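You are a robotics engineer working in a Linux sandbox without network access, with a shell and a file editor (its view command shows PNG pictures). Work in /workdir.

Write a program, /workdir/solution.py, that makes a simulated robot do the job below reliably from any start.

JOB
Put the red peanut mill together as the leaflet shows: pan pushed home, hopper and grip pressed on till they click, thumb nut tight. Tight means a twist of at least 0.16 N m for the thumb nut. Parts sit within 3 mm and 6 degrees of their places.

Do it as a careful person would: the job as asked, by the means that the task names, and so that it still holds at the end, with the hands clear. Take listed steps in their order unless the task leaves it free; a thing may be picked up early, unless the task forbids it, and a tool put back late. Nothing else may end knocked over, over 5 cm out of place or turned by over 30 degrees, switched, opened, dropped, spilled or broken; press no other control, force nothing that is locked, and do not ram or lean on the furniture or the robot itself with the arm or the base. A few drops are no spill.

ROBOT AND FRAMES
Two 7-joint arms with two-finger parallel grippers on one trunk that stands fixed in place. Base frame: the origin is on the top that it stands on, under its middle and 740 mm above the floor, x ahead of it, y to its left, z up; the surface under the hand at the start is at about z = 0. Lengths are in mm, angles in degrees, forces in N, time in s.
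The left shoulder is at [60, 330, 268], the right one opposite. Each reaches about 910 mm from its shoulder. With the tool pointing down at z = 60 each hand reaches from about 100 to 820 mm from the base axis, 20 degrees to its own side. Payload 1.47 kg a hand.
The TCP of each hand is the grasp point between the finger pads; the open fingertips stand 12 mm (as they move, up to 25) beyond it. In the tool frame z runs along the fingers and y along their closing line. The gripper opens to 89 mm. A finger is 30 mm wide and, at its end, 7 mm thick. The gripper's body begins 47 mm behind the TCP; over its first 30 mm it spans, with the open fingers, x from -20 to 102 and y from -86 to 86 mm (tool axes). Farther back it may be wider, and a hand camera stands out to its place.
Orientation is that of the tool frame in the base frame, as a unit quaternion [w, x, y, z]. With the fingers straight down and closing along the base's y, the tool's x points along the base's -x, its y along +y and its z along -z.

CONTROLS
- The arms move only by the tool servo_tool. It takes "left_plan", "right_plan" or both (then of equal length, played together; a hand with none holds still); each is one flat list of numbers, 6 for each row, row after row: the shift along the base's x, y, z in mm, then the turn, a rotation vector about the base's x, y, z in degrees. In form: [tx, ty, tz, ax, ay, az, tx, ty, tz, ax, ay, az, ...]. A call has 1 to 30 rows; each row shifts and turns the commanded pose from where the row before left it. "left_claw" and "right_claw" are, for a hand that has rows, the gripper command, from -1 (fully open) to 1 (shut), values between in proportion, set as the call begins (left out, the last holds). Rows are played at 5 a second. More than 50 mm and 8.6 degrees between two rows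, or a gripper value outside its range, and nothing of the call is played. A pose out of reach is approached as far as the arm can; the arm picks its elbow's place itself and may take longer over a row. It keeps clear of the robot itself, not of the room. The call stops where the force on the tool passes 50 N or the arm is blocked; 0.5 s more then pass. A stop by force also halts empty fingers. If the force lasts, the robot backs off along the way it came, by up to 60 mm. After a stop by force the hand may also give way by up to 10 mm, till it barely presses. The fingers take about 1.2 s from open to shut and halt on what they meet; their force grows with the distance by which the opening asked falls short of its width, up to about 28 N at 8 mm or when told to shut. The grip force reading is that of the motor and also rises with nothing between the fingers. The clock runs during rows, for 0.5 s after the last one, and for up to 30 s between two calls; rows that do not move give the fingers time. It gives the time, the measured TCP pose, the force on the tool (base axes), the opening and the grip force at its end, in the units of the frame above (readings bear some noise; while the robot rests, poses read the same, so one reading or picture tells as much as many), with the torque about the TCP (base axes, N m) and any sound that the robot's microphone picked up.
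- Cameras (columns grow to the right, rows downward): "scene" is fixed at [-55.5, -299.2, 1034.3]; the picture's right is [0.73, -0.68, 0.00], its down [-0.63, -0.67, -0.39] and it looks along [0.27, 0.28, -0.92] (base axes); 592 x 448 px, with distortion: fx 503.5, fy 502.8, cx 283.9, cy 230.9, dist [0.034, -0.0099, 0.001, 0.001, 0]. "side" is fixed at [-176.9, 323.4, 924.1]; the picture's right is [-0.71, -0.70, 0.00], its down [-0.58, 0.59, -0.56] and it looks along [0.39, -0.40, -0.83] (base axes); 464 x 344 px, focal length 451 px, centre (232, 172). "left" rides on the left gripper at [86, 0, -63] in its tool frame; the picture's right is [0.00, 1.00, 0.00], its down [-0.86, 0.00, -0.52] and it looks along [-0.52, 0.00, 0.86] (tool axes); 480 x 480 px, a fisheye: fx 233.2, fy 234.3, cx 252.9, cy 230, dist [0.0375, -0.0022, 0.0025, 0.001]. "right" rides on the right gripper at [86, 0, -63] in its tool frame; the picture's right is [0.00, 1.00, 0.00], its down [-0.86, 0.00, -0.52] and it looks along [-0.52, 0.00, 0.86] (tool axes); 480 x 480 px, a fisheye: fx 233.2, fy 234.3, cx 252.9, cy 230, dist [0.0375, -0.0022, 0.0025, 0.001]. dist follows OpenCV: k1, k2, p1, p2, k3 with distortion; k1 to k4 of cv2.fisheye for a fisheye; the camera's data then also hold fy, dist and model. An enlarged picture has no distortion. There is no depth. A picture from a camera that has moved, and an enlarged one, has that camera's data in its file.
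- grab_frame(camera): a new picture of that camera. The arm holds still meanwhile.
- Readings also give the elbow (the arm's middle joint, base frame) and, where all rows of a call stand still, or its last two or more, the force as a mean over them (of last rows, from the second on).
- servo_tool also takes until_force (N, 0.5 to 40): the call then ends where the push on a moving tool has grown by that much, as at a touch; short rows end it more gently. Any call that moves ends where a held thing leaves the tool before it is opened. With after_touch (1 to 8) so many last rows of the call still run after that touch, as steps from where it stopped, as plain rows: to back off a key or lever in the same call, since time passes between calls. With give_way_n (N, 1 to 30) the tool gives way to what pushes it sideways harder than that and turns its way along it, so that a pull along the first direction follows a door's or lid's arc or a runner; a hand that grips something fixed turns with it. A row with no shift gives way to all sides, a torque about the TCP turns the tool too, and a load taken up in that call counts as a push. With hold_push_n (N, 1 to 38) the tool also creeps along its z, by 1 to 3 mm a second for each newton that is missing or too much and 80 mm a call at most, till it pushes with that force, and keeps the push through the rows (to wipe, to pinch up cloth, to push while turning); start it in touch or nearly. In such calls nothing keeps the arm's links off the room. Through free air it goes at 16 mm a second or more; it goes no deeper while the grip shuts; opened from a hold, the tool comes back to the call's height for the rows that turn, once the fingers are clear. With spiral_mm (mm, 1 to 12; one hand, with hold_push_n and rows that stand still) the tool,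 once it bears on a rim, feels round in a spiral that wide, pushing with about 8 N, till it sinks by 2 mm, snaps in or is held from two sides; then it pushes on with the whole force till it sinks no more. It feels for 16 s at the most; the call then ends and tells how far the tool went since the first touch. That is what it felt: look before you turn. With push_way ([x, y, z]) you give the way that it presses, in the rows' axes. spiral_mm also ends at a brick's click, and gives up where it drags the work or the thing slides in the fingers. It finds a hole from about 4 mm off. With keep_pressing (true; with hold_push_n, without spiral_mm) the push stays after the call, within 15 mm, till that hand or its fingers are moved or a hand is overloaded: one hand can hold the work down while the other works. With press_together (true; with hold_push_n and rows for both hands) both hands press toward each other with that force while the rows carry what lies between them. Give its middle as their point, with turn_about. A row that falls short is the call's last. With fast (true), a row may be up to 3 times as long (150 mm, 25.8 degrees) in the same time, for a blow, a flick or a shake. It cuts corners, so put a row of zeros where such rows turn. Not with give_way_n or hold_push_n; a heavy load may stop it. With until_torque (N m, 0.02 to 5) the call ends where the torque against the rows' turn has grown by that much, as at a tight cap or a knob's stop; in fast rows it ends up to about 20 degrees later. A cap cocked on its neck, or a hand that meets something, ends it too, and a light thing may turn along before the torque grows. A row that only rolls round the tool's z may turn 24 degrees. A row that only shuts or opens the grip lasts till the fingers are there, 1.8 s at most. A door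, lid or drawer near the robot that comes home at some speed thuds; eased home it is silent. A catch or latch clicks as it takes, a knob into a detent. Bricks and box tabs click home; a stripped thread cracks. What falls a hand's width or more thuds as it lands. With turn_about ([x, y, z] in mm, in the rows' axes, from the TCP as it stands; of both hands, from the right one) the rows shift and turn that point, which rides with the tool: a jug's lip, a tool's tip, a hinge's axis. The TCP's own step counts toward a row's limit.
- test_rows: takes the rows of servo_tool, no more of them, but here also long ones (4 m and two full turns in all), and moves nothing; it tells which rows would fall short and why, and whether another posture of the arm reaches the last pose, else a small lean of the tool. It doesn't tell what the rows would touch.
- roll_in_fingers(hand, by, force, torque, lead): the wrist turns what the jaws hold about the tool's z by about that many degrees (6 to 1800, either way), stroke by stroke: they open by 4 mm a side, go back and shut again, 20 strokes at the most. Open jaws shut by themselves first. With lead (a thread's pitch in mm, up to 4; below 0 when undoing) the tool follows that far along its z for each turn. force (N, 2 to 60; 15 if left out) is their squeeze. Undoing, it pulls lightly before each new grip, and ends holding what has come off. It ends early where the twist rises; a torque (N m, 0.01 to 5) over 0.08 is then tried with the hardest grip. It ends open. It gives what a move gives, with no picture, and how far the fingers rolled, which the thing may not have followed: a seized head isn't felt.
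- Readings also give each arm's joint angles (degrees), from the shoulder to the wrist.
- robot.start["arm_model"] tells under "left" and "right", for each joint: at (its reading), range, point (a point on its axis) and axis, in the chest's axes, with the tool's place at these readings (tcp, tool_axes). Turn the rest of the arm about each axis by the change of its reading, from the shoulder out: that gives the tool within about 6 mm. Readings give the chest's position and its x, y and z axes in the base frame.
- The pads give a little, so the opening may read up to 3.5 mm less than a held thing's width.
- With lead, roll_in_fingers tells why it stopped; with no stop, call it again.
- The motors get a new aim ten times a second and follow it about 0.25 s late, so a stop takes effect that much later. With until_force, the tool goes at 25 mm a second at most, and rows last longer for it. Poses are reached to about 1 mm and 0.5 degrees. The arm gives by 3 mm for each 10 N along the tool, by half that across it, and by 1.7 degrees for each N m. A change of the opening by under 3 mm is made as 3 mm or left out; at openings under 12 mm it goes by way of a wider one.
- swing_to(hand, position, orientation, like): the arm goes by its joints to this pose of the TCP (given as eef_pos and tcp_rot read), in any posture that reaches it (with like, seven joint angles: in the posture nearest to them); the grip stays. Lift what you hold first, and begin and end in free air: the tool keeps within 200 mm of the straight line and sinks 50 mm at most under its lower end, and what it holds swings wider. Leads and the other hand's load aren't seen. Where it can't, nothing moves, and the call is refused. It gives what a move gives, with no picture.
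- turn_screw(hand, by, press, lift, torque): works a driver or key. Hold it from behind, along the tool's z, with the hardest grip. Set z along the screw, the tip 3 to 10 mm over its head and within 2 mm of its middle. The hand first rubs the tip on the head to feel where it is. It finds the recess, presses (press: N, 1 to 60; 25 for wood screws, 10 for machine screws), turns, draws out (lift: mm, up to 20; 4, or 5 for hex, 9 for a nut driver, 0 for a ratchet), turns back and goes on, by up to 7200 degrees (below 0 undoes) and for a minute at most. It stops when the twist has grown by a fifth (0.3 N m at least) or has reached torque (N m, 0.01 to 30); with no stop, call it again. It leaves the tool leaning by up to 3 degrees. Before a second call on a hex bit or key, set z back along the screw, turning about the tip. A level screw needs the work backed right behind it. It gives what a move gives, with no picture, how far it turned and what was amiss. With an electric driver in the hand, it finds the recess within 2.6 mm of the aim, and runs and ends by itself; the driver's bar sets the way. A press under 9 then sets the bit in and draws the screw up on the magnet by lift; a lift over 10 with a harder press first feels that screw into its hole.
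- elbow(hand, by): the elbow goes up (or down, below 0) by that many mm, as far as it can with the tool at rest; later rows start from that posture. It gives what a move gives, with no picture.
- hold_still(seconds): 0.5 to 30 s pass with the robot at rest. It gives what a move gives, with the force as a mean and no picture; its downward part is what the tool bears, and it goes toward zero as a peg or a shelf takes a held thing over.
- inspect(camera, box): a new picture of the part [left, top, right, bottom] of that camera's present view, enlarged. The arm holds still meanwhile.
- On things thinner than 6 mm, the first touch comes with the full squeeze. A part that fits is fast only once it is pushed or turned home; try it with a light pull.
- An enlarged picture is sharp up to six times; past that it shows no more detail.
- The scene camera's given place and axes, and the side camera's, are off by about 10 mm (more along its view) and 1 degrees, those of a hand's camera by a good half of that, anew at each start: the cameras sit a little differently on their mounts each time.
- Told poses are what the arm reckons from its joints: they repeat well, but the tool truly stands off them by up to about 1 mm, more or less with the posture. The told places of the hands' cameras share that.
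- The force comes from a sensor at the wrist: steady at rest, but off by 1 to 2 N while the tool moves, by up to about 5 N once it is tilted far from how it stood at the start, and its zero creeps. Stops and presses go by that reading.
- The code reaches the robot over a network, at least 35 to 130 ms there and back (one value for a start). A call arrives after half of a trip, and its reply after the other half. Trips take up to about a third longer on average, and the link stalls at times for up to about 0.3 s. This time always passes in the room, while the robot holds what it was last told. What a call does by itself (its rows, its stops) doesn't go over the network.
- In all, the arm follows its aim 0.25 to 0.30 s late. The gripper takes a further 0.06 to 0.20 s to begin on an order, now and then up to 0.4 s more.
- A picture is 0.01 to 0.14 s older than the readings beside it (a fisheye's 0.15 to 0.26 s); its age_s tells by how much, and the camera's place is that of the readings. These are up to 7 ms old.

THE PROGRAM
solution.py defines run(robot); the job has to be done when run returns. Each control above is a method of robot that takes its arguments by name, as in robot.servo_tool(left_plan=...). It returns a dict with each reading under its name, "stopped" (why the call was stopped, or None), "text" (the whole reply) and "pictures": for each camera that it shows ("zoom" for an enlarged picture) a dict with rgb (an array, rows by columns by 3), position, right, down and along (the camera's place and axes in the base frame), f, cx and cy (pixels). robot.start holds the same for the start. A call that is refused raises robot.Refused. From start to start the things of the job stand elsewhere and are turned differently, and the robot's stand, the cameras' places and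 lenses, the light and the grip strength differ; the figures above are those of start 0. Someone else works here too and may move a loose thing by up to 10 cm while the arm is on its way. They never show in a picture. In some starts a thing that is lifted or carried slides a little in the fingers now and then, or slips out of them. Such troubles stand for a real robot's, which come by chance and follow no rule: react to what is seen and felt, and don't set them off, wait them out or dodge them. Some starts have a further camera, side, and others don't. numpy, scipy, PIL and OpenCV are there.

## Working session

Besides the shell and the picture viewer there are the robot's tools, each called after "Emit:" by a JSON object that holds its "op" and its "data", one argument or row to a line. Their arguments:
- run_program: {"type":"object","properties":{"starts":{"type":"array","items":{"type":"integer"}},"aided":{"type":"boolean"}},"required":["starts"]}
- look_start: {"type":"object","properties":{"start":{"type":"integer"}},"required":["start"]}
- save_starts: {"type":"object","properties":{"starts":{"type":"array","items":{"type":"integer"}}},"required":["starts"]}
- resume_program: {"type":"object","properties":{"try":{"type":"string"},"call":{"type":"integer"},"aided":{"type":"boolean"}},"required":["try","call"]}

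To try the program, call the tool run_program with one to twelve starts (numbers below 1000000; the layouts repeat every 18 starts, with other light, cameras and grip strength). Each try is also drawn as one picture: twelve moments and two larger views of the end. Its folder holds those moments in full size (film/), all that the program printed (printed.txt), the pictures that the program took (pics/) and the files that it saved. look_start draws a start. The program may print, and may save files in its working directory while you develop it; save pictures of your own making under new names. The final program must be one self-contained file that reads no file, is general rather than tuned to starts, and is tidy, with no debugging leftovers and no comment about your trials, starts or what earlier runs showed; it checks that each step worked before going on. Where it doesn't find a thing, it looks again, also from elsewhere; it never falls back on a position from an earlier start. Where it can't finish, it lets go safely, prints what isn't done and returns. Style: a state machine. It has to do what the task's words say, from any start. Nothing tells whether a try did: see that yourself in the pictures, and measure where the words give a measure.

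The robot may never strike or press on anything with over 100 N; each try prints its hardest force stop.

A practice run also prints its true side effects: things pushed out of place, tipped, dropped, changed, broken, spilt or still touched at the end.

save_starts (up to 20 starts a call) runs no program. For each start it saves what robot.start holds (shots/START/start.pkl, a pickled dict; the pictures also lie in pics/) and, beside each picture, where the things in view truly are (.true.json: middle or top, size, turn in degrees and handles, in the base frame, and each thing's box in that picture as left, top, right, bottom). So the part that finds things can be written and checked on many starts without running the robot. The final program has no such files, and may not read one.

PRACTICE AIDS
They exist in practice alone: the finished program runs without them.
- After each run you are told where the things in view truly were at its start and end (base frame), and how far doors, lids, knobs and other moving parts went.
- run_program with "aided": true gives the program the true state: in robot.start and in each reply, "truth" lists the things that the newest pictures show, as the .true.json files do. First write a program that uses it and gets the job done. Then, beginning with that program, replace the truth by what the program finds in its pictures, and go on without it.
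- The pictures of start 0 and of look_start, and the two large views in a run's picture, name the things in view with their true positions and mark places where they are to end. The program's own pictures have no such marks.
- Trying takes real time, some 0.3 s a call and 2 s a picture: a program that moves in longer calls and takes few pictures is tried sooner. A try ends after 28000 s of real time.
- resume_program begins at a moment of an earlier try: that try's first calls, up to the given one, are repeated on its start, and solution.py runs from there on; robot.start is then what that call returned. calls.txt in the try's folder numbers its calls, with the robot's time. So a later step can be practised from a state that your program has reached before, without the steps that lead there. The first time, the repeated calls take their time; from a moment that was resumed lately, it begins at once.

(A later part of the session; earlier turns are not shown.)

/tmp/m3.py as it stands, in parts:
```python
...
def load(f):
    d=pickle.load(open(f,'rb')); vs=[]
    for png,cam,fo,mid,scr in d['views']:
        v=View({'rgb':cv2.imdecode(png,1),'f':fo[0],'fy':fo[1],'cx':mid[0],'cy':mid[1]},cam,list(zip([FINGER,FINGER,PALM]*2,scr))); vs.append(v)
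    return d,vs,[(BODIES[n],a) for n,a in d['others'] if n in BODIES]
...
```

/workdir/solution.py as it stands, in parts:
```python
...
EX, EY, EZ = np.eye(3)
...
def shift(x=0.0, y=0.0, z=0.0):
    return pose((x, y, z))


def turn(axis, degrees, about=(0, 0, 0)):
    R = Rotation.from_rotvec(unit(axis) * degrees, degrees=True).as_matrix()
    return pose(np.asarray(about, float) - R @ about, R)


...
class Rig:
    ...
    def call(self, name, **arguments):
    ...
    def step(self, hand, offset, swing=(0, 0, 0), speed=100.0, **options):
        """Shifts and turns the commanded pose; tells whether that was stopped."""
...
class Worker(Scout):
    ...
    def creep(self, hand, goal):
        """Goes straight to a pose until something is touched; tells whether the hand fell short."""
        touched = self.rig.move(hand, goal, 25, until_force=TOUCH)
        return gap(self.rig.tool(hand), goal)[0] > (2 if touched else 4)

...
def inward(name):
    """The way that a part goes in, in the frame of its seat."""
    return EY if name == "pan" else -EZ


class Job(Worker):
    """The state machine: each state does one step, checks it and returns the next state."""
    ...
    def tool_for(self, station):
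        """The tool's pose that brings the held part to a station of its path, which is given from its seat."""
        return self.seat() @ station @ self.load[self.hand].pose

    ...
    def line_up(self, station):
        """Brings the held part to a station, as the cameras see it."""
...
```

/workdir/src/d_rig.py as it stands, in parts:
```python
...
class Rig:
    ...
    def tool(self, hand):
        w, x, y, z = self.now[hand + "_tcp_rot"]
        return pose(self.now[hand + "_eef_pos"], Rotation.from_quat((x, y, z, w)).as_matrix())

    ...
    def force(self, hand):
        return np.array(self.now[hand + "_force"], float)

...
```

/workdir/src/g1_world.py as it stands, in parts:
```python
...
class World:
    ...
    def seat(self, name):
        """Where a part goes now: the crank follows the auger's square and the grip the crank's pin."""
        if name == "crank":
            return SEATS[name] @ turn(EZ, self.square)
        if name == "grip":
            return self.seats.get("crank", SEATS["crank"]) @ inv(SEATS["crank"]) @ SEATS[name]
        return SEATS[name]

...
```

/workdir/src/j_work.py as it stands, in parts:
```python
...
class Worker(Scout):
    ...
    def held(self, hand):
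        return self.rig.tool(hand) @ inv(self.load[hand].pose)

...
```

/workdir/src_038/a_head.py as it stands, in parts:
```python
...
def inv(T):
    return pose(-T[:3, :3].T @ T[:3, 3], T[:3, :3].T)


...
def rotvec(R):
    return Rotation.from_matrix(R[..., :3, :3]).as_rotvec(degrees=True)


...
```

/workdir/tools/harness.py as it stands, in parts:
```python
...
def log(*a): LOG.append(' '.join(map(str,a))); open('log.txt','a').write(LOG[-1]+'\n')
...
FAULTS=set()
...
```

```bash
cd /workdir; for d in runs/03[3-8]_start* runs/043_start*; do [ -f $d/log.txt ] || continue; awk -v d=$d '/^[0-9]+ auger insert/{f=1} /^[0-9]+ auger (verify|recover)/{f=0} f&&/^   ease/{n=NF; printf "%s ", $n} END{print " <- " d}' $d/log.txt; done | cut -c1-250
```

```text
-1.1:0.2/F4,0  <- runs/033_start16
 <- runs/033_start8
 <- runs/034_start16
-0.9:0.8  <- runs/035_start44
-1.2:0.1/F4,1  <- runs/035_start45
-1.4:0.8/F5,4  <- runs/035_start46
-0.8:0.4/F2,1  <- runs/035_start47
 <- runs/035_start48
 <- runs/035_start50
-61.0:0.4 -11.4:0.4/F2,1 -2.5:1.4/F5,1 -7.0:0.5/F5,3 -1.5:0.6/F3,4  <- runs/036_start62
-1.3:0.4/F2,2  <- runs/036_start64
-1.0:0.3/F2,1  <- runs/036_start65
-0.8:0.3/F4,1  <- runs/036_start66
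-1.7:0.1/F3,1  <- runs/036_start67
-1.3:0.3/F3,2  <- runs/036_start68
-1.4:0.8/F2,1  <- runs/037_start54
-65.7:0.8/F5,4 -68.8:0.8 -71.9:0.7/F1,1 -74.7:0.4/F3,3 -76.3:1.1/F8,1 -77.3:2.2/F7,5 -1.8:0.2/F4,1  <- runs/037_start55
-10.6:0.8/F2,1 -11.2:0.3/F1,2 -11.1:0.6/F3,2 -11.0:1.2/F3,2 -11.2:1.0/F3,5 -1.1:0.5/F4,2  <- runs/037_start56
-1.4:0.6/F4,2  <- runs/037_start57
-1.0:0.1/F3,1  <- runs/037_start58
-0.8:0.9/F2,1  <- runs/037_start59
-1.3:0.1/F4,2  <- runs/037_start60
-1.3:0.2/F4,1  <- runs/037_start61
-1.2:0.2/F3,1  <- runs/037_start63
-1.2:0.3  <- runs/037_start69
-1.4:0.3/F4,1  <- runs/037_start70
-1.5:0.2/F4,3  <- runs/037_start71
-0.9:0.1/F2,2  <- runs/038_start72
-0.6:0.3/F2,2  <- runs/038_start73
-1.1:0.8/F4,2  <- runs/038_start74
-1.0:0.2/F2,2  <- runs/038_start75
-1.0:0.8/F3,2  <- runs/038_start76
-1.4:0.1/F5,0  <- runs/038_start77
-1.2:0.4/F3,1  <- runs/038_start78
-79.1:0.5 -82.9:0.1/F6,2 -81.6:0.4/F4,2 -78.7:0.5/F0,2 -74.8:0.8/F2,2 -77.3:0.4/F1,2 -0.8:0.9  <- runs/038_start79
-1.1:0.6  <- runs/038_start80
-12.0:0.7/F2,1 -11.8:0.3/F2,1 -2.9:1.2/F3,3 -0.9:0.8/F4,2  <- runs/038_start81
-0.9:0.3/F5,4  <- runs/038_start82
-57.1:0.1/F-0,4 -53.3:0.2/F0,3 -0.9:0.3/F4,2  <- runs/038_start83
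-0.9:0.5/F4,2  <- runs/043_start84
-1.3:0.3/F2,1  <- runs/043_start85
-83.0:0.3/F6,3 -83.6:0.2 -82.0:0.5/F4,1 -82.9:0.4/F5,1 -85.4:0.8 -82.6:0.8/F4,3 -77.3:1.4 -80.3:0.7 -82.2:0.6/F6,1 -11.3:0.9/F1,1 -1.2:0.5/F4,3  <- runs/043_start86
-1.7:0.3/F3,1  <- runs/043_start87
-11.6:0.8/F2,1 -12.5:0.6 -12.2:0.6/F1,2 -12.3:1.3/F1,3 -11.8:1.1/F5,10 -1.4:0.2/F5,3  <- runs/043_start88
-1.5:0.1/F4,1  <- runs/043_start89
-1.7:0.1/F4,1  <- runs/043_start90
-11.3:0.9 -14.3:0.1/F1,1 -14.0:0.2/F1,3 -14.0:0.7/F1,3 -14.7:0.8/F2,2 -13.4:0.9/F2,2 -78.0:1.4 -74.2:0.2 -72.9:0.5 -69.6:0.4 -73.1:1.0/F2,2 -80.6:4.5 -106.7:0.4/F6,2 -106.8:0.3/F4,0 -106.6:0.5/F7,2 -1.0:0.2/F4,1  <- runs/043_start91
-1.3:0.2/F3,3  <- runs/043_start92
```

```bash
cd /workdir; cat tools/mk.sh; cat tools/harness.py 2>/dev/null || ls tools
```

```text
#!/bin/bash
# usage: mk.sh [try call] ; STOP=part
cd /workdir; cat src/*.py tools/harness.py > solution.py
[ -n "$1" ] && sed -i "s/^RESUME=None.*/RESUME=('$1',$2)/" solution.py
[ -n "$STOP" ] && sed -i "s/^STOP_AFTER=None/STOP_AFTER='$STOP'/" solution.py
[ -n "$DROPS" ] && sed -i "s/^DROPS={}/DROPS=$DROPS/" solution.py
[ -n "$FAULTS" ] && sed -i "s/^FAULTS=set()/FAULTS=$FAULTS/" solution.py
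python3 -c "import ast;ast.parse(open('solution.py').read())" && echo built

# ======== dev harness ========
import pickle,time,sys,os,glob
RESUME=None   # (try, call)
STOP_AFTER=None
np.set_printoptions(precision=1,suppress=True,linewidth=200)
_T0=time.time(); LOG=[]
def log(*a): LOG.append(' '.join(map(str,a))); open('log.txt','a').write(LOG[-1]+'\n')
_TRUTH={}; _TN={'peanut mill':'mill','catch pan':'pan','ring burr':'burr','auger':'auger','hopper cover':'cover','crank':'crank','hopper':'hopper','thumb nut':'nut','crank grip':'grip'}
class Dev:
    def __init__(s,robot): s.r=robot; s.Refused=robot.Refused; s.start=robot.start; s.n=0; s.t=0
    def __getattr__(s,name):
        def f(**k):
            try: r=getattr(s.r,name)(**k)
            except s.Refused as e: log('   REFUSED',name,str(e)[:30],k.get('hand'),np.round(k.get('like',0)).astype(int).tolist(),'from',[np.round(_DEV[0].rig.joints(h)).astype(int).tolist() for h in HANDS]); raise
            s.n+=1; s.t=r.get('time',s.t)
            tr=r.get('truth')
            for t in (tr.get('things',[]) if isinstance(tr,dict) else tr or []):
                if t['name'] in _TN: _TRUTH[_TN[t['name']]]=(t['centre'],'tilt',t['tilt'],'yaw',t['yaw'],'at',s.n)
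            extra=[l for l in r['text'].split('\n') if not l.startswith(('left','right','chest','time','truth','head pan','stops so far'))]
            extra+=[l[6:] for l in r['text'].split('\n') if 'out of reach' in l or 'fall short' in l]; extra=[e for e in extra if 'every row is in reach' not in e]
            h=k.get('hand') or ('left' if 'left_plan' in k else 'right')
            if name=='servo_tool' and (extra or k.get(h+'_claw')==1):
                log('   >',s.n,h[0],[e.replace('the force on the tool changed by as much as was asked','touch').split(';')[0][:110] for e in extra] or '','p',r[h+'_eef_pos'],'F',r[h+'_force'],'w',r[h+'_width'])
            elif extra and name not in('grab_frame','inspect'): log('   >',s.n,name,[e[:110] for e in extra])
            if name=='swing_to':
                d=np.abs(np.array(r[k['hand']+'_joint angles'])-k['like']).max()
                if d>12: log('   POSTURE OFF',s.n,np.round(k['like']),r[k['hand']+'_joint angles'])
            return r
        return f
_NAMES={id(b):n for n,b in BODIES.items()}; _NAMES[id(SQUARE)]='square'
_DEV=[None]; _CNT=Counter()
def overlay(tag,fit):
    pieces,views,others,guess=fit.args; ims=[]
    for v in views:
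        s=420/v.rgb.shape[1]; im=cv2.resize((255*(v.rgb[:,:,::-1]/255.)**0.8).astype(np.uint8),None,fx=s,fy=s,interpolation=cv2.INTER_AREA)
        sets=[(pieces,fit.pose,others,(0,255,0))]
        if _DEV[0].world.mill is not None and tag not in('examine','confirm'): sets.append((_DEV[0].world.assembly(_DEV[0].part),_DEV[0].world.mill,[(pieces[0][0],fit.pose)],(255,255,0)))
        for p,T,o,col in sets:
            rows=visible_edges(p,T,v,o,350)
            if len(rows):
                for a,b in (v.project(rows[:,:3])+.5)*s-.5: cv2.circle(im,(int(a*16),int(b*16)),10,col,-1,cv2.LINE_AA,4)
        ims.append(cv2.resize(im,(420,420)))
    n=f"{_DEV[0].rig.robot.n:04d}_{_NAMES[id(pieces[0][0])]}_{tag}"
    if ims: cv2.imwrite(n+'.jpg',np.hstack(ims))
    pickle.dump(dict(views=[(cv2.imencode('.png',v.rgb)[1],v.camera,v.focal,v.middle,[a for b,a in v.screens]) for v in views],pose=fit.pose,guess=guess,others=[(_NAMES[id(b)],a) for b,a in others if id(b) in _NAMES]),open(n+'.pkl','wb'))
_FITS=[]
_init=Fit.__init__
def _fit(self,pieces,guess,views,spread,others=(),*a,**k):
    _init(self,pieces,guess,views,spread,others,*a,**k); self.args=(pieces,views,list(others),guess); _FITS.append(self); del _FITS[:-40]
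Fit.__init__=_fit
def _d(a,b,frame=None):
    R=np.eye(3) if frame is None else frame[:3,:3].T
    return f"{R@(a[:3,3]-b[:3,3])} {R@rotvec(a@inv(b))}"
def wrapm(cls,name,after):
    f=getattr(cls,name)
    def g(self,*a,**k):
        _FITS.clear(); r=None
        try: r=f(self,*a,**k); return r
        finally: after(self,r,*a,**k)
    g.__name__=name; setattr(cls,name,g)
def _best(body):
    fs=[f for f in _FITS if f.args[0][0][0] is body and f.args[1]]
    return max([f for f in fs if f.args[1][0] is fs[-1].args[1][0]],key=lambda f:f.evidence) if fs else None
def _anchors(): return ' '.join(f"[{f.score:.2f}/{f.points} {(apply(f.pose@inv(f.args[3]),f.pivot)-f.pivot)}]" for f in _FITS if f.args[0][0][0] is BODIES['mill'])
def _report(tag,body,self):
    f=_best(body)
    if f: log(f"   {tag} {self.rig.robot.n} {_NAMES[id(body)]} {np.round(f.scores,2).tolist()} w{f.weakest:.2f} n{f.points}",_d(f.pose,self.seat() if tag=='verify' else f.args[3],self.world.mill) if tag!='examine' else f"{apply(f.pose,body.centre)} tilt {angle(f.pose[:3,2],EZ):.0f} yaw {heading(f.pose[:3,0]):.0f}",_anchors()); overlay(tag,f)
wrapm(Scout,'examine',lambda s,r,n,*g:(_report('examine',BODIES[n],s),_TRUTH and log('      ->',r,'truth',_TRUTH.get(n))))
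wrapm(Worker,'confirm',lambda s,r,h,n,p:_report('confirm',BODIES[n],s))
wrapm(Worker,'measure',lambda s,r,*a:_report('measure',BODIES[s.part],s))
wrapm(Job,'fit_in_mill',lambda s,r,*a:_report('verify',BODIES[s.part],s))
wrapm(Job,'gauge',lambda s,r:(_report('gauge',SQUARE,s),log('   square',round(s.world.square,1))))
def _begun(s,o,*a,**k):
    if o:
        d=o.detail
        if isinstance(d,Grasp):
            G=d.pose; z=G[:3,2]; yaw=heading(np.cross(G[:3,1],EZ)); d=f"w{d.width:.0f} yaw {yaw:.0f} lean {np.degrees(np.arctan2(z@turn(EZ,yaw)[:3,0],-z[2])):.0f} at {G[:3,3]}"
        elif isinstance(d,np.ndarray): d=f"to {(inv(s.world.mill)@d[2])[:3,3]} tilt {angle(d[2][:3,2],EZ):.0f}"
        log(f"   begin {o.hand} cost {o.cost:.1f} {d} q {o.posture.round().astype(int).tolist()}")
wrapm(Worker,'begin',_begun)
_ease=Worker.ease
def _e(self,hand,goals,way,limit):
    start=goals[-1] if limit<3.5 or limit==8 else goals[min(1,len(goals)-1)]
    rig=self.rig; mv=rig.move; rec=[]; f0=rig.force(hand); R=self.world.mill[:3,:3].T
    def move(*a,**k):
        r=mv(*a,**k); d=rig.tool(hand)[:3,3]-start[:3,3]; F=rig.force(hand)-f0
        rec.append(f"{d@way:.1f}:{np.linalg.norm(np.cross(d,way)):.1f}"+(f"/F{-F@way:.0f},{np.linalg.norm(np.cross(F,way)):.0f}" if np.linalg.norm(F)>1.5 else '')); return r
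    rig.move=move
    try: return _ease(self,hand,goals,way,limit)
    finally: del rig.move; log('   ease',rig.robot.n,' '.join(rec))
Worker.ease=_e
_sm=solve_mount
def solve_mount(s,*a):
    r=_sm(s,*a); log('   mount',len(s),[round(float(f.score),2) for _,f in s],'miss',round(r[2],2)); return r
def _anch(s,r,views,point,name,place):
    fs=[f for f in _FITS if f.args[0][0][0] is BODIES['crank']]
    if fs and name!='crank': f=fs[-1]; log(f"   crank {np.round(f.scores,2).tolist()} n{f.points}",_d(f.pose,s.world.mill@SEATS['crank'],s.world.mill))
_an=Worker.anchor
def _a2(s,*a):
    try: return _an(s,*a)
    finally: _anch(s,None,*a)
Worker.anchor=_a2
wrapm(Job,'follow_mill',lambda s,r:log('   mill',s.world.mill[:3,3],round(heading(s.world.mill[:3,0]),1),[round(float(f.score),2) for f in _FITS[-3:]]))
DROPS={}
def _slip(job,phase):
    q=DROPS.get(job.part); hand=job.hand
    if not q or not job.load[hand] or q[0]!=phase and not(q[0] in('tumble','throw') and phase=='lift'): return False
    kind=q.pop(0); rig=job.rig; rng=np.random.default_rng(rig.robot.n)
    if kind=='tumble':
        T=rig.tool(hand); a=max((-1,1),key=lambda s:-(T@turn(EY,50*s))[2,2]+rng.normal()*.3)*rng.uniform(30,65)
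        rig.move(hand,T@turn(EY,a))
    if kind=='throw':
        T=rig.tool(hand); rig.move(hand,shift(z=rng.uniform(50,90))@T); d=unit((job.world.mill[:3,3]-T[:3,3])*(1,1,0))
        rig.step(hand,d*60,speed=150,**{hand+'_claw':1-2*min(88,job.load[hand].width+10)/FULL_OPENING})
    log('  ## DROP',kind,job.part,apply(job.held(hand),BODIES[job.part].centre),'tilt',round(angle(job.held(hand)[:3,2],EZ)))
    rig.jaws(hand,job.load[hand].width+10); rig.call('hold_still',seconds=1); rig.jaws(hand,0); return True
def _wrapdrop():
    pick,swing,measure,line_up=Job.pick,Rig.swing,Worker.measure,Job.line_up
    def p(self):
        r=pick(self)
        if _slip(self,'lift'): self.check_hold(self.hand)
        return r
    def sw(self,hand,q):
        r=swing(self,hand,q); job=_DEV[0]
        if job.load[hand] and _slip(job,'swing'): raise Trouble('dropped')
        return r
    def m(self,*a):
        if a[-1]: _slip(self,'entry')
        return measure(self,*a)
    def l(self,*a):
        _slip(self,'gate'); return line_up(self,*a)
    p.__name__='pick'; Job.pick,Rig.swing,Job.measure,Job.line_up=p,sw,m,l
_wrapdrop()
def _over(n): return (DROPS.get(n) or [0])[0]=='over'
_land=landings
def landings(name,grasps,width):
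    global MOST_FALL
    if not _over(name): return _land(name,grasps,width)
    MOST_FALL=60; a,f,c=_land(name,turned_over(name)@grasps,width); MOST_FALL=9
    return a@turned_over(name),f,c-f/2.2
_picks,_fittings,_again=Planner.picks,Planner.fittings,Job.find_again
Planner.picks=lambda s,n,*a:[] if _over(n) else _picks(s,n,*a)
Planner.fittings=lambda s,h,g:[] if _over(g.name) else _fittings(s,h,g)
def _ag(s,place):
    if _over(s.part): DROPS[s.part].pop(0); log('  ## OVER',s.part); s.repeats[s.part,'set_down']-=1
    return _again(s,place)
Job.find_again=_ag
FAULTS=set()
def _fault(k):
    if k in FAULTS: FAULTS.discard(k); log('  ## FAULT',k); return True
def _wrapfault():
    pick,carry,bring,gauge,done,swivel,screw,insert=Job.pick,Job.carry,Job.bring,Job.gauge,Job.done,Job.swivel,Job.screw_down,Job.insert
    ready=set()
    def p(s):
        if (DROPS.get(s.part) or [0])[0]=='nudge': DROPS[s.part].pop(0); return s.nudge
        return pick(s)
    def c(s):
        if s.part==ORDER[int(sum(s.rig.robot.start['left_eef_pos'])*10)%8] and _fault('mill_any') or _fault('mill_'+s.part): s.world.mill=s.world.mill@shift(25,-20)@turn(EZ,10)
        if 'practice' in FAULTS and not _over(s.part):
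            o=s.planner.fittings(s.hand,s.load[s.hand])
            if o and o[0].cost<=6+3*s.repeats[s.part,'set_down']:
                log('  ## READY',s.part); s.repeats.clear(); s.setbacks.clear()
                if not DROPS.get(s.part): ready.add(s.part)
                return s.set_down
        return carry(s)
    def g(s): return (s.carry if any(s.load.values()) else s.pick) if 'practice' in FAULTS else gauge(s)
    def d(s,n): return (n in ready or n not in DROPS) if 'practice' in FAULTS else done(s,n)
    def sw(s,hand):
        swivel(s,hand)
        if _fault('crank'):
            T=s.rig.tool(hand); s.ease(hand,[turn(EZ,a,s.world.mill[:3,3])@T for a in(4,8,12,16)],-EZ,8); s.exits[hand]=[shift(z=55)@s.rig.tool(hand)]
    def sc(s,hand):
        if not _fault('nut'): return screw(s,hand)
        s.rig.call('roll_in_fingers',hand=hand,by=500,lead=1.0,torque=0.25,force=20); s.rig.aims[hand]=s.rig.tool(hand); s.exits[hand]=[shift(z=55)@s.rig.tool(hand)]; return False
    def ins(s):
        if _fault('quit_'+s.part): return s.give_up
        return insert(s)
    review=Job.review
    def rv(s): return None if 'practice' in FAULTS else review(s)
    for n,f in dict(pick=p,carry=c,gauge=g,done=d,swivel=sw,screw_down=sc,insert=ins,review=rv).items(): f.__name__=n; setattr(Job,n,f)
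_wrapfault()
_SKIP=('rig','world','planner')
def run(robot):
    dev=Dev(robot); state=None
    if RESUME:
        c=pickle.load(open(f'/workdir/runs/{RESUME[0]}/ck_{RESUME[1]:04d}.pkl','rb')); dev.start=c['start']; dev.n=RESUME[1]
    first={k:v for k,v in dev.start.items() if k!='pictures'}; first['pictures']={h:dev.start['pictures'][h] for h in HANDS}
    job=_DEV[0]=Job(dev); state=job.survey
    if RESUME:
        job.world.mill_in_doubt=False; job.rig.now=c['now']; job.rig.mounts,job.rig.aims=c['rig']; job.world.__dict__.update(c['world']); job.__dict__.update(c['job']); state=getattr(job,c['state'])
        job.load={h:Grasp(*g) if g else None for h,g in job.load.items()}
    while state:
        j={k:v for k,v in job.__dict__.items() if k not in _SKIP}; j['load']={h:tuple(g) if g else None for h,g in job.load.items()}
        if not os.path.exists(f'ck_{dev.n:04d}.pkl'): pickle.dump(dict(start=first,now={k:v for k,v in job.rig.now.items() if k!='pictures'},rig=(job.rig.mounts,job.rig.aims),world=job.world.__dict__,job=j,state=state.__name__),open(f'ck_{dev.n:04d}.pkl','wb'))
        if state.__name__!='choose': log(f"{dev.n} {job.part} {state.__name__} (sim {dev.t:.0f}, real {time.time()-_T0:.0f})")
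        before=sum(job.setbacks.values()); state=job.advance(state)
        if sum(job.setbacks.values())>before: log('!! TROUBLE')
        if STOP_AFTER and job.done(STOP_AFTER) and state.__name__=='choose': break
    log('truth',_TRUTH); log('end',dev.n,'sim',dev.t,'real',round(time.time()-_T0),dict(job.setbacks),'mill',job.world.mill[:3,3],round(heading(job.world.mill[:3,0]),1))
_print=print
def print(*a): _print(*a); log('  PRINT',*a)
```

```bash
cd /workdir; python3 - <<'E'
import re
p='tools/harness.py'; s=open(p).read()
s=s.replace("""    def move(*a,**k):
        r=mv(*a,**k);""","""    m0=np.array(rig.now[hand+'_wrist_torque'])
    def move(*a,**k):
        r=mv(*a,**k)
        if self.part=='auger' and 'torque' in FAULTS:
            H=inv(self.seat())@self.held(hand); F=R@(rig.force(hand)-f0); M=R@(np.array(rig.now[hand+'_wrist_torque'])-m0)*1000
            tcp=(inv(self.seat())@rig.tool(hand))[:3,3]; mid=np.array([0,0,(H[2,3]+min(102.5,H[2,3]+91))/2])
            log('      at',H[:3,3],'tilt',rotvec(H)[:2] if 0 else H[:2,2]*57.3,'F',F,'M',M.round(),'Mmid',(M+np.cross(tcp-mid,F)).round(),'stop' if r else '')
       """)
s=s.replace("""        d=rig.tool(hand)[:3,3]-start""","""        d=rig.tool(hand)[:3,3]-start""")
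open(p,'w').write(s)
E
grep -n -A8 "m0=np" tools/harness.py; STOP=auger FAULTS="{'torque'}" tools/mk.sh 043_start86 231; ls runs/043_start86/ck_023*
```

```text
86:    m0=np.array(rig.now[hand+'_wrist_torque'])
87-    def move(*a,**k):
88-        r=mv(*a,**k)
89-        if self.part=='auger' and 'torque' in FAULTS:
90-            H=inv(self.seat())@self.held(hand); F=R@(rig.force(hand)-f0); M=R@(np.array(rig.now[hand+'_wrist_torque'])-m0)*1000
91-            tcp=(inv(self.seat())@rig.tool(hand))[:3,3]; mid=np.array([0,0,(H[2,3]+min(102.5,H[2,3]+91))/2])
92-            log('      at',H[:3,3],'tilt',rotvec(H)[:2] if 0 else H[:2,2]*57.3,'F',F,'M',M.round(),'Mmid',(M+np.cross(tcp-mid,F)).round(),'stop' if r else '')
93-        d=rig.tool(hand)[:3,3]-start[:3,3]; F=rig.force(hand)-f0
94-        rec.append(f"{d@way:.1f}:{np.linalg.norm(np.cross(d,way)):.1f}"+(f"/F{-F@way:.0f},{np.linalg.norm(np.cross(F,way)):.0f}" if np.linalg.norm(F)>1.5 else '')); return r
built
runs/043_start86/ck_0231.pkl
```

Emit:
{"op": "resume_program", "data": {
  "try": "043_start86",
  "call": 231
}}

```text
start 86: the program ran to its end; ended at 422 s after 34 calls; force stops 0; side effects: none; picture: runs/044_start86/film.png
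truly, at the start (base frame, mm): peanut mill middle [386.0, -53.0, 90.0], turned 103.0 degrees; catch pan middle [365.0, 92.0, 26.0], turned 1.0 degrees; ring burr middle [314.0, -188.0, 20.0], turned 76.0 degrees; auger middle [174.0, -190.0, 46.0], turned -139.0 degrees; hopper cover middle [485.0, 206.0, 17.0], turned 117.0 degrees; crank middle [351.0, -281.0, 21.0], turned -32.0 degrees; hopper middle [441.0, 115.0, 36.0], turned -83.0 degrees; thumb nut middle [297.0, 80.0, 16.0], turned 34.0 degrees; crank grip middle [53.0, -205.0, 14.0], turned -83.0 degrees; mill board middle [352.0, -61.0, 12.0], turned -90.0 degrees; mill leaflet middle [610.0, -101.0, 133.0], turned -89.0 degrees
truly, at the end (base frame, mm): peanut mill middle [386.0, -54.0, 90.0], turned 103.0 degrees; catch pan middle [383.0, -55.0, 36.0], turned 103.0 degrees; ring burr middle [367.0, -58.0, 82.0], turned 103.0 degrees; auger middle [366.0, -58.0, 116.0], turned 156.0 degrees; hopper cover middle [485.0, 206.0, 17.0], turned 117.0 degrees; crank middle [351.0, -282.0, 21.0], turned -32.0 degrees; hopper middle [441.0, 114.0, 36.0], turned -83.0 degrees; thumb nut middle [297.0, 80.0, 16.0], turned 34.0 degrees; crank grip middle [53.0, -205.0, 14.0], turned -83.0 degrees; mill board middle [352.0, -61.0, 12.0], turned -90.0 degrees; mill leaflet middle [610.0, -101.0, 133.0], turned -89.0 degrees
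```

```bash
cd /workdir; cat runs/044_start86/log.txt | cut -c1-220
```

```text
231 auger insert (sim 0, real 212)
   measure 235 auger [0.46, 0.52] w0.39 n213 [ 0.1 -0.2 -0.4] [-0.5  0.5 -0. ] [0.49/895 [-0.3 -0.2 -0.9]] [0.53/378 [-0.1 -0.4 -0.3]]
   measure 239 auger [0.54, 0.55] w0.49 n206 [0.3 0.2 0.2] [ 1.3 -1.7 -0.1] [0.48/901 [-0.4 -0.4 -0.7]] [0.53/377 [-0.4 -0.4 -0.3]]
   measure 243 auger [0.56, 0.45] w0.41 n208 [-0.1  0.1  0.1] [ 0.1 -0.1 -0. ] [0.47/871 [-0.5 -0.  -0.9]] [0.55/403 [-0.6 -0.1 -0.1]]
      at [ -0.1  -0.2 105.1] tilt [ 0.  -0.1] F [0.2 0.4 0.3] M [-54.  33.  10.] Mmid [-84.  50.   9.] 
      at [  0.1  -0.1 103. ] tilt [ 0.  -0.1] F [0.1 0.5 0.4] M [-58.  14.  10.] Mmid [-98.  24.   9.] 
      at [ -0.1   0.1 100.8] tilt [ 0.  -0.1] F [0.2 0.3 0. ] M [-44.  31.   0.] Mmid [-66.  45.  -1.] 
      at [ 0.4 -0.8 98.9] tilt [-0.1  0.1] F [0.3 0.  0. ] M [-18.  56.  10.] Mmid [-20.  81.  10.] 
      at [ 0.1  0.3 96.6] tilt [-0.1  0. ] F [0.3 0.4 0.1] M [-61.  45.   0.] Mmid [-96.  70.  -1.] 
      at [ 0.1  0.2 95. ] tilt [0.  0.1] F [ 0.3  0.  -0.2] M [-10.  44.  10.] Mmid [-12.  68.  10.] 
      at [ 0.3  0.4 93.2] tilt [-0.1  0. ] F [-0.1  0.1  0. ] M [-14. -17.   0.] Mmid [-24. -23.  -0.] 
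      at [ 0.4  0.1 79. ] tilt [-0.1  0. ] F [0.4 0.3 0.3] M [-63.  -6.   0.] Mmid [-85.  22.  -1.] 
      at [ 0.4 -0.  63.3] tilt [-0.1  0. ] F [ 0.2 -0.  -0.4] M [-12. -49.  10.] Mmid [ -9. -37.  10.] 
      at [ 0.7 -0.4 46.9] tilt [-0.1  0. ] F [0.8 0.2 0. ] M [-32.  -3.   0.] Mmid [-44.  39.  -0.] 
      at [ 1.1 -0.1 31.6] tilt [-0.2 -0.1] F [4.1 0.5 1.5] M [-28. -75.  10.] Mmid [-50. 118.  10.] 
      at [ 0.7 -0.5 15.3] tilt [0.1 0.1] F [ 3.3 -0.3  1. ] M [-29. -34.   0.] Mmid [-18.  95.   1.] 
      at [ 0.7 -0.6  4.9] tilt [-0.   0.2] F [3.4 1.6 1. ] M [-72. -44.   0.] Mmid [-129.   79.   -2.] 
      at [ 0.4 -0.4  3.3] tilt [0.2 0.2] F [1.2 0.3 0.6] M [-92.   1.   0.] Mmid [-104.   46.   -1.] 
      at [ 0.4 -0.1  0.3] tilt [0.2 0.2] F [0.7 0.2 0.4] M [-58.  14.   0.] Mmid [-64.  38.  -0.] 
      at [0.7 0.4 0.1] tilt [-0.  -0.4] F [0.8 0.1 3.4] M [-94. -50.  10.] Mmid [-99. -17.  10.] 
   ease 260 -106.1:0.3 -104.0:0.3 -101.8:0.0 -99.9:0.7 -97.6:0.3 -96.0:0.3 -94.2:0.5 -80.0:0.2 -64.3:0.2 -47.9:0.6 -32.6:0.8/F2,4 -16.3:0.9/F1,3 -5.9:0.8/F1,4 -4.3:0.8 -1.3:0.7 -1.1:0.7/F3,1
262 auger verify (sim 420, real 244)
   verify 265 auger [0.49, 0.48] w0.39 n192 [ 0.7  1.1 -0.2] [ 0.3 -0.4 -0. ] [0.46/777 [-0.2 -0.4 -0.3]] [0.59/653 [-0.2 -0.4 -0.4]]
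truth {}
end 265 sim 421.5 real 246 {} mill [366.7 -57.8   8. ] 103.1
```

```bash
cd /workdir; cat > /tmp/exp_aug.py <<'E'

def _insert(s):
    hand, name, way, (entry, gate, stop, *_) = s.hand, s.part, inward(s.part), s.path
    rig=s.rig; R=s.world.mill[:3,:3].T
    s.creep(hand, s.tool_for(gate)); s.line_up(gate)
    def raw(): return np.r_[rig.force(hand), 1000*np.array(rig.now[hand+'_wrist_torque'])]
    zs=[]
    for i in range(6):
        rig.call('hold_still',seconds=0.5 if i<3 else 2); zs.append(raw()); log('zero',zs[-1])
    z=np.mean(zs,0); G=s.load[hand]
    def show(tag):
        H=inv(s.seat())@rig.tool(hand)@inv(G.pose); w=raw()-z; F=R@w[:3]; M=R@w[3:]
        tcp=(inv(s.seat())@rig.tool(hand))[:3,3]; mid=np.array([0,0,(H[2,3]+min(102.5,H[2,3]+91))/2])
        log(tag,'at',H[:3,3],'rot',rotvec(H@inv(stop))[:2],'F',F,'M',M.round(),'Mmid',(M+np.cross(tcp-mid,F)).round())
    for axis,deg in ((EX,2.5),(EY,2.5),(EX,-2.5)):
        log('== tilt',axis,deg)
        def T(d): return s.seat()@shift(z=d)@turn(axis,deg,(0,0,5))@stop@G.pose
        rig.move(hand,T(108)); rig.move(hand,T(108))
        for d in (104,102,100,98,96,94,90,86,82,78,74,70,66,60):
            st=rig.move(hand,T(d),25,until_force=7); show(f'd{d} {st}')
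            if st or (R@(raw()-z)[:3])[2]>3: break
        for i in range(3): rig.call('hold_still',seconds=1); show('  still')
        for i in range(2):
            r=rig.call('servo_tool',**{hand+'_plan':[0]*30},give_way_n=1); show('  give'); rig.aims[hand]=rig.tool(hand)
        for i in range(3):
            r=rig.step(hand,-10*EZ,speed=25,give_way_n=2,until_force=7); show(f'  down {r}'); rig.aims[hand]=rig.tool(hand)
        for i in range(8):
            h=(inv(s.seat())@rig.tool(hand)@inv(G.pose))[2,3]
            if h>106: break
            r=rig.step(hand,min(25,108-h)*EZ,speed=25,until_force=10); show(f'  up {r}')
        s.line_up(gate); G=s.load[hand]
    return None
_insert.__name__='insert'; Job.insert=_insert
E
tools/mk.sh 043_start86 231; cat /tmp/exp_aug.py >> solution.py
```

```text
built
```

Emit:
{"op": "resume_program", "data": {
  "try": "043_start86",
  "call": 231
}}

```text
start 86: the program ran to its end; ended at 497 s after 106 calls; force stops 0; side effects: pm rotor is still touched; picture: runs/045_start86/film.png
truly, at the start (base frame, mm): peanut mill middle [386.0, -53.0, 90.0], turned 103.0 degrees; catch pan middle [365.0, 92.0, 26.0], turned 1.0 degrees; ring burr middle [314.0, -188.0, 20.0], turned 76.0 degrees; auger middle [174.0, -190.0, 46.0], turned -139.0 degrees; hopper cover middle [485.0, 206.0, 17.0], turned 117.0 degrees; crank middle [351.0, -281.0, 21.0], turned -32.0 degrees; hopper middle [441.0, 115.0, 36.0], turned -83.0 degrees; thumb nut middle [297.0, 80.0, 16.0], turned 34.0 degrees; crank grip middle [53.0, -205.0, 14.0], turned -83.0 degrees; mill board middle [352.0, -61.0, 12.0], turned -90.0 degrees; mill leaflet middle [610.0, -101.0, 133.0], turned -89.0 degrees
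truly, at the end (base frame, mm): peanut mill middle [386.0, -54.0, 90.0], turned 103.0 degrees; catch pan middle [383.0, -55.0, 36.0], turned 103.0 degrees; ring burr middle [367.0, -59.0, 82.0], turned 103.0 degrees; auger middle [365.0, -60.0, 221.0], turned 156.0 degrees; hopper cover middle [485.0, 206.0, 17.0], turned 117.0 degrees; crank middle [351.0, -282.0, 21.0], turned -32.0 degrees; hopper middle [441.0, 114.0, 36.0], turned -83.0 degrees; thumb nut middle [297.0, 79.0, 16.0], turned 34.0 degrees; crank grip middle [53.0, -205.0, 14.0], turned -83.0 degrees; mill board middle [351.0, -61.0, 12.0], turned -90.0 degrees; mill leaflet middle [610.0, -101.0, 133.0], turned -89.0 degrees
```

```bash
cd /workdir; cat runs/045_start86/log.txt | cut -c1-200
```

```text
231 auger insert (sim 0, real 0)
   measure 235 auger [0.48, 0.53] w0.42 n212 [ 0.5 -0.1 -0.5] [-0.4  0.5 -0. ] [0.48/898 [-0.3 -0.3 -0.9]] [0.53/402 [-0.5  0.2 -0.1]]
   measure 239 auger [0.58, 0.56] w0.52 n207 [0.3 0.4 0.3] [ 1.2 -1.6 -0. ] [0.47/909 [-0.3 -0.2 -0.9]] [0.53/402 [-0.6  0.  -0.1]]
   measure 243 auger [0.55, 0.5] w0.45 n209 [-0.3 -0.3  0. ] [ 0.2 -0.2 -0. ] [0.48/873 [-0.1 -0.7 -0.9]] [0.53/376 [ 0.1 -0.6 -0.3]]
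zero [  0.    0.   -1.6 -10.   10.   10. ]
zero [  0.1   0.1  -1.5 -20.   30.   10. ]
zero [  0.    0.   -1.6 -10.   10.   10. ]
zero [  0.    0.3  -1.5 -50.   20.   10. ]
zero [  0.2   0.   -1.4 -10.   50.   10. ]
zero [ 0.1 -0.1 -1.7 10.  20.  10. ]
== tilt [1. 0. 0.] 2.5
d104 False at [  0.4  -0.5 103.9] rot [2.4 0. ] F [ 0.1  0.2 -0.1] M [-29.  22.   0.] Mmid [-41.  29.   0.]
d102 False at [ -0.3   0.2 102. ] rot [2.4 0. ] F [ 0.4  0.2 -0.3] M [-42.  56.   0.] Mmid [-56.  88.   1.]
d100 False at [  0.2   0.1 100.2] rot [2.4 0. ] F [ 0.4  0.3 -0.1] M [-31.  12.   0.] Mmid [-54.  47.   1.]
d98 False at [ 0.3 -0.1 98.5] rot [2.3 0.1] F [ 0.4 -0.2  0.1] M [44. 26.  0.] Mmid [62. 59.  2.]
d96 False at [ 0.   0.2 96.3] rot [2.3 0.1] F [0.3 0.2 0.1] M [-37.  34.   0.] Mmid [-53.  58.   0.]
d94 False at [ 0.8  0.9 94. ] rot [ 2.8 -0.3] F [ 0.6 -1.5 -0.6] M [-164.  -28.    0.] Mmid [-45.  19.   5.]
d90 False at [ 0.9  0.6 90.7] rot [ 2.6 -0.4] F [ 1.2 -2.3  0. ] M [-205.  -70.    0.] Mmid [-33.  19.   8.]
d86 False at [ 0.2  0.1 84.9] rot [ 2.2 -0.1] F [ 1.2 -2.1 -0.6] M [-196.   10.  -10.] Mmid [-44.  97.  -2.]
d82 False at [ 0.3  0.3 82.8] rot [ 2.4 -0.1] F [ 1.6 -2.1  0.2] M [-170. -140.  -10.] Mmid [-22. -22.  -1.]
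d78 False at [ 0.4  0.7 78.9] rot [ 2.6 -0.1] F [ 2.1 -0.5  2.2] M [-131. -108.    0.] Mmid [-101.   43.    7.]
d74 False at [ 0.4  0.5 77.4] rot [ 2.5 -0.2] F [4.2 0.7 5.8] M [-179. -138.    0.] Mmid [-246.  168.   10.]
  still at [ 0.4  0.3 76.4] rot [ 2.4 -0.1] F [3.6 0.4 5.4] M [-138. -137.  -10.] Mmid [-184.  125.   -1.]
  still at [ 0.3  0.3 76.3] rot [ 2.4 -0.1] F [3.2 0.3 4.8] M [-133. -159.  -10.] Mmid [-170.   72.   -2.]
  still at [ 0.3  0.3 76.1] rot [ 2.4 -0.1] F [3.1 0.3 4.6] M [-138. -137.  -10.] Mmid [-170.   85.   -2.]
  give at [ 0.3  0.3 76. ] rot [ 2.4 -0.1] F [2.9 0.1 4.2] M [-146. -125.  -10.] Mmid [-164.   86.   -2.]
  give at [ 0.1  0.4 75.9] rot [ 2.5 -0. ] F [2.9 0.2 4.1] M [-161. -101.  -10.] Mmid [-187.  105.   -2.]
   > 269 l ['stopped in row 2 (left hand): touch'] p [369.7, -59.2, 225.3] F [0.5, 0.0, -1.8] w 17.7
  down True at [ 0.4  0.8 73.4] rot [ 2.2 -0.1] F [-0.1 -0.4 -0.3] M [-110. -103.    0.] Mmid [ -81. -113.    1.]
  down False at [ 0.7  0.9 65.2] rot [ 2.2 -0.1] F [3.  0.7 2.3] M [-64. -83.   0.] Mmid [-113.  110.    5.]
   > 271 l ['stopped in row 2 (left hand): touch'] p [369.1, -58.8, 208.7] F [-0.4, 1.8, -0.3] w 17.7
  down True at [ 1.   0.6 56.7] rot [ 1.8 -0.2] F [1.8 0.1 1.2] M [-10.  18.  10.] Mmid [-15. 127.  13.]
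  up False at [ 0.8  0.8 81.6] rot [ 1.9 -0.2] F [ 0.5 -0.  -0.3] M [ 2. 66.  0.] Mmid [ 5. 98.  1.]
  up False at [  1.4   1.  107.1] rot [ 1.9 -0.2] F [ 0.2  0.  -0.5] M [ 2. 25.  0.] Mmid [ 0. 38.  0.]
   measure 276 auger [0.57, 0.46] w0.45 n211 [-0.3 -0.5  0.1] [-0.4  0.3  0. ] [0.48/921 [-0.7 -0.4 -1. ]] [0.53/396 [-0.4 -0.3 -0.4]]
== tilt [0. 1. 0.] 2.5
d104 False at [ -0.3   0.2 103.8] rot [-0.1  2.6] F [ 0.7  0.  -0.2] M [  1. 108.  10.] Mmid [ -0. 163.  10.]
d102 False at [ -0.1   0.  101.4] rot [-0.1  2.6] F [ 0.4 -0.   0. ] M [-0. 57. 10.] Mmid [ 1. 85. 10.]
d100 False at [ -0.1   0.2 100. ] rot [0.1 2.2] F [-0.2  0.   0.1] M [ -9. -24.   0.] Mmid [ -9. -36.   0.]
d98 False at [-0.3 -0.1 98.1] rot [0.1 2.2] F [-0.1  0.2 -0.4] M [-28. -19.   0.] Mmid [-44. -28.   0.]
d96 False at [-0.2 -0.1 96.1] rot [0.  2.5] F [ 0.6  0.3 -0.3] M [-5. 37.  0.] Mmid [-31.  88.   0.]
d94 False at [-0.4 -0.2 93.8] rot [-0.1  2.6] F [ 0.  -0.1 -0.5] M [17.  1. 10.] Mmid [28.  3. 10.]
d90 False at [ 0.1 -0.2 90. ] rot [0.  2.5] F [ 0.5  0.2 -0.1] M [-41.  15.  10.] Mmid [-53.  53.  10.]
d86 False at [ 0.1 -0.2 85.8] rot [0.  2.5] F [ 0.2 -0.1 -0.1] M [-4. -4. 10.] Mmid [ 2. 13. 10.]
d82 False at [-0.  -0.4 81.8] rot [-0.1  2.6] F [ 0.  -0.  -0.1] M [17.  1.  0.] Mmid [21.  4. -0.]
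d78 False at [ 0.1 -0.1 78. ] rot [0.  2.5] F [ 0.1 -0.1 -0.2] M [12. 23. 10.] Mmid [17. 33. 10.]
d74 False at [-0.  -0.  74.1] rot [-0.2  2.4] F [ 1.2 -0.5  0. ] M [-60. -22.   0.] Mmid [-25.  57.  -1.]
d70 False at [-0.2 -0.2 70.5] rot [0.  2.5] F [ 0.6 -0.2  0.1] M [-16. -12.  10.] Mmid [-5. 29. 10.]
d66 False at [-0.1 -0.2 66.3] rot [-0.1  2.6] F [ 0.1 -0.2  0. ] M [34. 28. 10.] Mmid [44. 35. 10.]
d60 False at [-0.1 -0.5 60.4] rot [-0.1  2.6] F [ 0.3  0.1 -0.1] M [-15.  39.   0.] Mmid [-21.  57.   0.]
  still at [-0.1 -0.5 60. ] rot [-0.1  2.6] F [ 0.5 -0.  -0.1] M [-1. 98.  0.] Mmid [  1. 125.   0.]
  still at [-0.1 -0.5 60.1] rot [-0.1  2.6] F [0.1 0.1 0.1] M [-17.  30.   0.] Mmid [-20.  33.   0.]
  still at [-0.1 -0.5 60.1] rot [-0.1  2.6] F [0.2 0.2 0.1] M [-44.  46.  10.] Mmid [-58.  59.  10.]
  give at [-0.1 -0.5 60.1] rot [-0.1  2.6] F [0.1 0.2 0.1] M [-27.  32.  10.] Mmid [-36.  37.  10.]
  give at [-0.1 -0.5 60.1] rot [-0.1  2.6] F [0.2 0.3 0.2] M [-61.  61.  10.] Mmid [-81.  74.  10.]
  down False at [-0.3 -0.4 51.2] rot [-0.1  2.5] F [-0.3 -0.5  1.4] M [ 23. -21.   0.] Mmid [ 50. -37.  -0.]
  down False at [-0.6 -0.4 40. ] rot [-0.1  2.5] F [-1.1  0.2  1.2] M [-91. -25.   0.] Mmid [-103.  -82.   -0.]
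  down False at [-0.8 -0.4 29.9] rot [-0.1  2.5] F [-0.8  0.2  0.6] M [-76. -49.  10.] Mmid [-84. -87.  10.]
  up False at [-0.5 -0.3 55.2] rot [-0.1  2.6] F [ 0.1  0.1 -0.2] M [ 0. 15.  0.] Mmid [-3. 19.  0.]
  up False at [-0.4 -0.5 80.6] rot [-0.1  2.6] F [ 0.2 -0.1 -0.3] M [  5.  35. -10.] Mmid [ 11.  52. -10.]
  up False at [ -0.3  -0.  105. ] rot [-0.1  2.6] F [ 0.1  0.2 -0.5] M [-41.  15.   0.] Mmid [-62.  24.   0.]
  up False at [ -0.3   0.1 107.9] rot [-0.1  2.6] F [ 0.2  0.1 -0.2] M [-17.  30. -10.] Mmid [-28.  45. -10.]
   measure 308 auger [0.56, 0.43] w0.41 n212 [ 1.  1. -0.] [ 0.8 -1.2 -0. ] [0.47/849 [-0.6 -0.3 -0.7]] [0.54/398 [-0.8 -0.2  0.1]]
== tilt [1. 0. 0.] -2.5
d104 False at [  0.2   0.2 103.8] rot [-2.4  0. ] F [-0.   0.1 -0.4] M [-12.   8.   0.] Mmid [-20.   5.   0.]
d102 False at [  0.1   0.2 102.3] rot [-2.4  0. ] F [0.2 0.3 0.1] M [-34.  44.   0.] Mmid [-60.  63.  -1.]
d100 False at [  0.3  -0.7 100. ] rot [-2.4  0. ] F [-0.2  0.  -0.3] M [ -7. -14.   0.] Mmid [ -8. -27.   0.]
d98 False at [ 0.1 -0.8 98.2] rot [-2.4  0. ] F [ 0.1  0.2 -0.1] M [-29.  22.   0.] Mmid [-49.  31.  -1.]
d96 False at [-0.   0.2 95.5] rot [-2.4  0. ] F [ 0.5 -0.4  0. ] M [-82.  14.   0.] Mmid [-54.  52.  -1.]
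d94 False at [ 0.2  0.2 93.8] rot [-2.4  0. ] F [ 0.2 -0.1 -0.4] M [-48. -14.   0.] Mmid [-42.   3.  -1.]
d90 False at [ 0.2 -0.3 90. ] rot [-2.6 -0.1] F [-0.   0.2 -0.5] M [-65.  -0.   0.] Mmid [-80.  -2.  -0.]
d86 False at [ 0.3 -0.3 86.2] rot [-2.6 -0.1] F [ 0.3 -0.4 -0.1] M [-31.  12.   0.] Mmid [-2. 32. -0.]
d82 False at [ 0.4 -0.6 82.1] rot [-2.6 -0.1] F [ 0.6 -0.4  0.1] M [-27.  32.   0.] Mmid [ 1. 74. -1.]
d78 False at [ 0.7 -0.5 78.5] rot [-2.6 -0.1] F [0.7 0.2 1. ] M [-94.   7.   0.] Mmid [-106.   58.   -3.]
d74 False at [ 0.5 -0.6 76.7] rot [-2.6 -0.1] F [ 2.1 -1.   4.4] M [-20. -72.   0.] Mmid [65. 76. -6.]
  still at [ 0.4 -0.5 76.2] rot [-2.5 -0. ] F [ 2.1 -1.2  4.1] M [-36.  -7.   0.] Mmid [ 57. 146.  -6.]
  still at [ 0.2 -0.6 75.9] rot [-2.5 -0. ] F [ 2.  -1.5  4.2] M [-46.  -5.   0.] Mmid [ 72. 136.  -4.]
  still at [ 0.3 -0.5 75.7] rot [-2.5 -0. ] F [ 1.7 -1.6  3.7] M [-46.  -5.   0.] Mmid [ 74. 120.  -4.]
  give at [ 0.3 -0.5 75.5] rot [-2.5 -0. ] F [ 1.7 -1.6  3.3] M [-61.  19.   0.] Mmid [ 58. 143.  -4.]
  give at [ 0.5 -0.3 75.2] rot [-2.5 -0. ] F [ 1.7 -1.6  3.3] M [-66.  41.   0.] Mmid [ 53. 164.  -4.]
  down False at [-0.3 -1.3 66.9] rot [-2.4  0. ] F [ 2.1 -2.4  4.7] M [-19. -21.   0.] Mmid [144. 120.  -1.]
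  down False at [ 0.  -1.7 56. ] rot [-2.4  0. ] F [ 3.2 -3.6  4.4] M [140.  44.   0.] Mmid [358. 240.  -1.]
  down False at [-0.1 -2.  47.3] rot [-2.2  0.2] F [ 4.3 -2.9  5.8] M [185.  13.   0.] Mmid [350. 256.  -2.]
  up False at [ 0.7 -1.2 68.2] rot [-2.6 -0.1] F [ 0.3 -2.3 -1.3] M [-141.   28.  -10.] Mmid [ 2. 48. -8.]
  up False at [-0.   0.  93.8] rot [-2.5 -0. ] F [ 0.7 -0.3 -0.1] M [-17.  30.   0.] Mmid [ 6. 84. -2.]
  up False at [ -0.2   0.5 108. ] rot [-2.4  0. ] F [ 0.1 -0.1 -0.2] M [14. 33.  0.] Mmid [19. 44. -0.]
   measure 336 auger [0.58, 0.48] w0.46 n208 [-0.7  0.1  0.2] [ 0.2  0.3 -0. ] [0.48/826 [-0.8 -0.3 -0.6]] [0.56/394 [-0.4 -0.4 -0.4]]
truth {}
end 337 sim 497.4 real 126 {} mill [366.6 -58.1   8. ] 103.4
```

```bash
cd /workdir; for d in runs/03[6-8]_start* runs/043_start*; do [ -f $d/log.txt ] || continue; echo "$d: $(grep PRINT $d/log.txt | grep -v assembled | sed 's/  PRINT //; s/the right arm.s swing was cut short: stopped (right hand): the held thing left the tool.*/SWINGDROP/; s/the left arm.s swing was cut short: stopped (left hand): the held thing left the tool.*/SWINGDROP/' | cut -c1-60 | tr '\n' '|')"; done | cut -c1-300
```

```text
runs/036_start62: auger, insert: it has shifted in the fingers|auger, carry: it has shifted in the fingers|
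runs/036_start64: pan, pick: the pan isn't where it was|burr, pick: the burr isn't in the right hand|cover, pick: the cover isn't in the left hand|crank, carry: SWINGDROP|
runs/036_start65: auger, pick: the auger isn't in the left hand|cover, pick: the cover isn't where it was|
runs/036_start66: 
runs/036_start67: 
runs/036_start68: 
runs/037_start54: auger, pick: the auger isn't in the left hand|auger, pick: the auger isn't in the left hand|hopper, carry: it has shifted in the fingers|grip, carry: the mill isn't where it was|grip, carry: it has shifted in the fingers|
runs/037_start55: pan, pick: the pan isn't where it was|auger, carry: it has shifted in the fingers|auger, insert: it wouldn't go in|
runs/037_start56: 
runs/037_start57: burr, pick: the burr isn't where it was|crank, pick: the crank isn't in the right hand|
runs/037_start58: 
runs/037_start59: pan, insert: the mill isn't where it was|auger, pick: the auger isn't in the left hand|cover, pick: the cover isn't where it was|
runs/037_start60: crank, carry: it has shifted in the fingers|
runs/037_start61: 
runs/037_start63: 
runs/037_start69: 
runs/037_start70: pan, carry: SWINGDROP|cover, carry: SWINGDROP|cover, take_stock: it wasn't found|cover, take_stock: it wasn't found|cover, take_stock: it wasn't found|Not done: cover, crank, nut, grip|
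runs/037_start71: 
runs/038_start72: 
runs/038_start73: 
runs/038_start74: 
runs/038_start75: nut, carry: it has shifted in the fingers|
runs/038_start76: grip, insert: the mill isn't where it was|
runs/038_start77: burr, insert: it wouldn't go in|burr, carry: it has shifted in the fingers|burr, carry: SWINGDROP|auger, pick: the auger isn't in the left hand|auger, carry: SWINGDROP|cover, pick: the cover isn't where it was|cover, nudge: no way was found|cover, nudge: no way was found|cover, nud
runs/038_start78: auger, pick: the auger isn't in the right hand|crank, pick: the crank isn't where it was|
runs/038_start79: auger, insert: it wouldn't go in|
runs/038_start80: 
runs/038_start81: nut, pick: the nut isn't where it was|
runs/038_start82: burr, carry: SWINGDROP|auger, pick: the right hand met something on its way to the |auger, pick: the right hand met something on its way to the |auger, set_down: it has shifted in the fingers|
runs/038_start83: 
runs/043_start84: auger, carry: it has shifted in the fingers|
runs/043_start85: grip, pick: the grip isn't in the left hand|
runs/043_start86: auger, insert: it wouldn't go in|grip, carry: the grip isn't in the right hand|
runs/043_start87: 
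runs/043_start88: auger, set_down: it has shifted in the fingers|hopper, pick: the hopper isn't where it was|crank, pick: the crank isn't in the right hand|crank, pick: the crank isn't in the right hand|nut, pick: the nut isn't in the left hand|nut, carry: it has shifted in the fingers|grip, carry: 
runs/043_start89: pan, pick: the pan isn't where it was|grip, carry: SWINGDROP|
runs/043_start90: 
runs/043_start91: auger, insert: it wouldn't go in|auger, insert: it wouldn't go in|auger, carry: it has shifted in the fingers|grip, carry: it has shifted in the fingers|
runs/043_start92: nut, set_down: SWINGDROP|nut, take_stock: it wasn't found|nut, take_stock: it wasn't found|nut, take_stock: it wasn't found|Not done: nut, grip|
```

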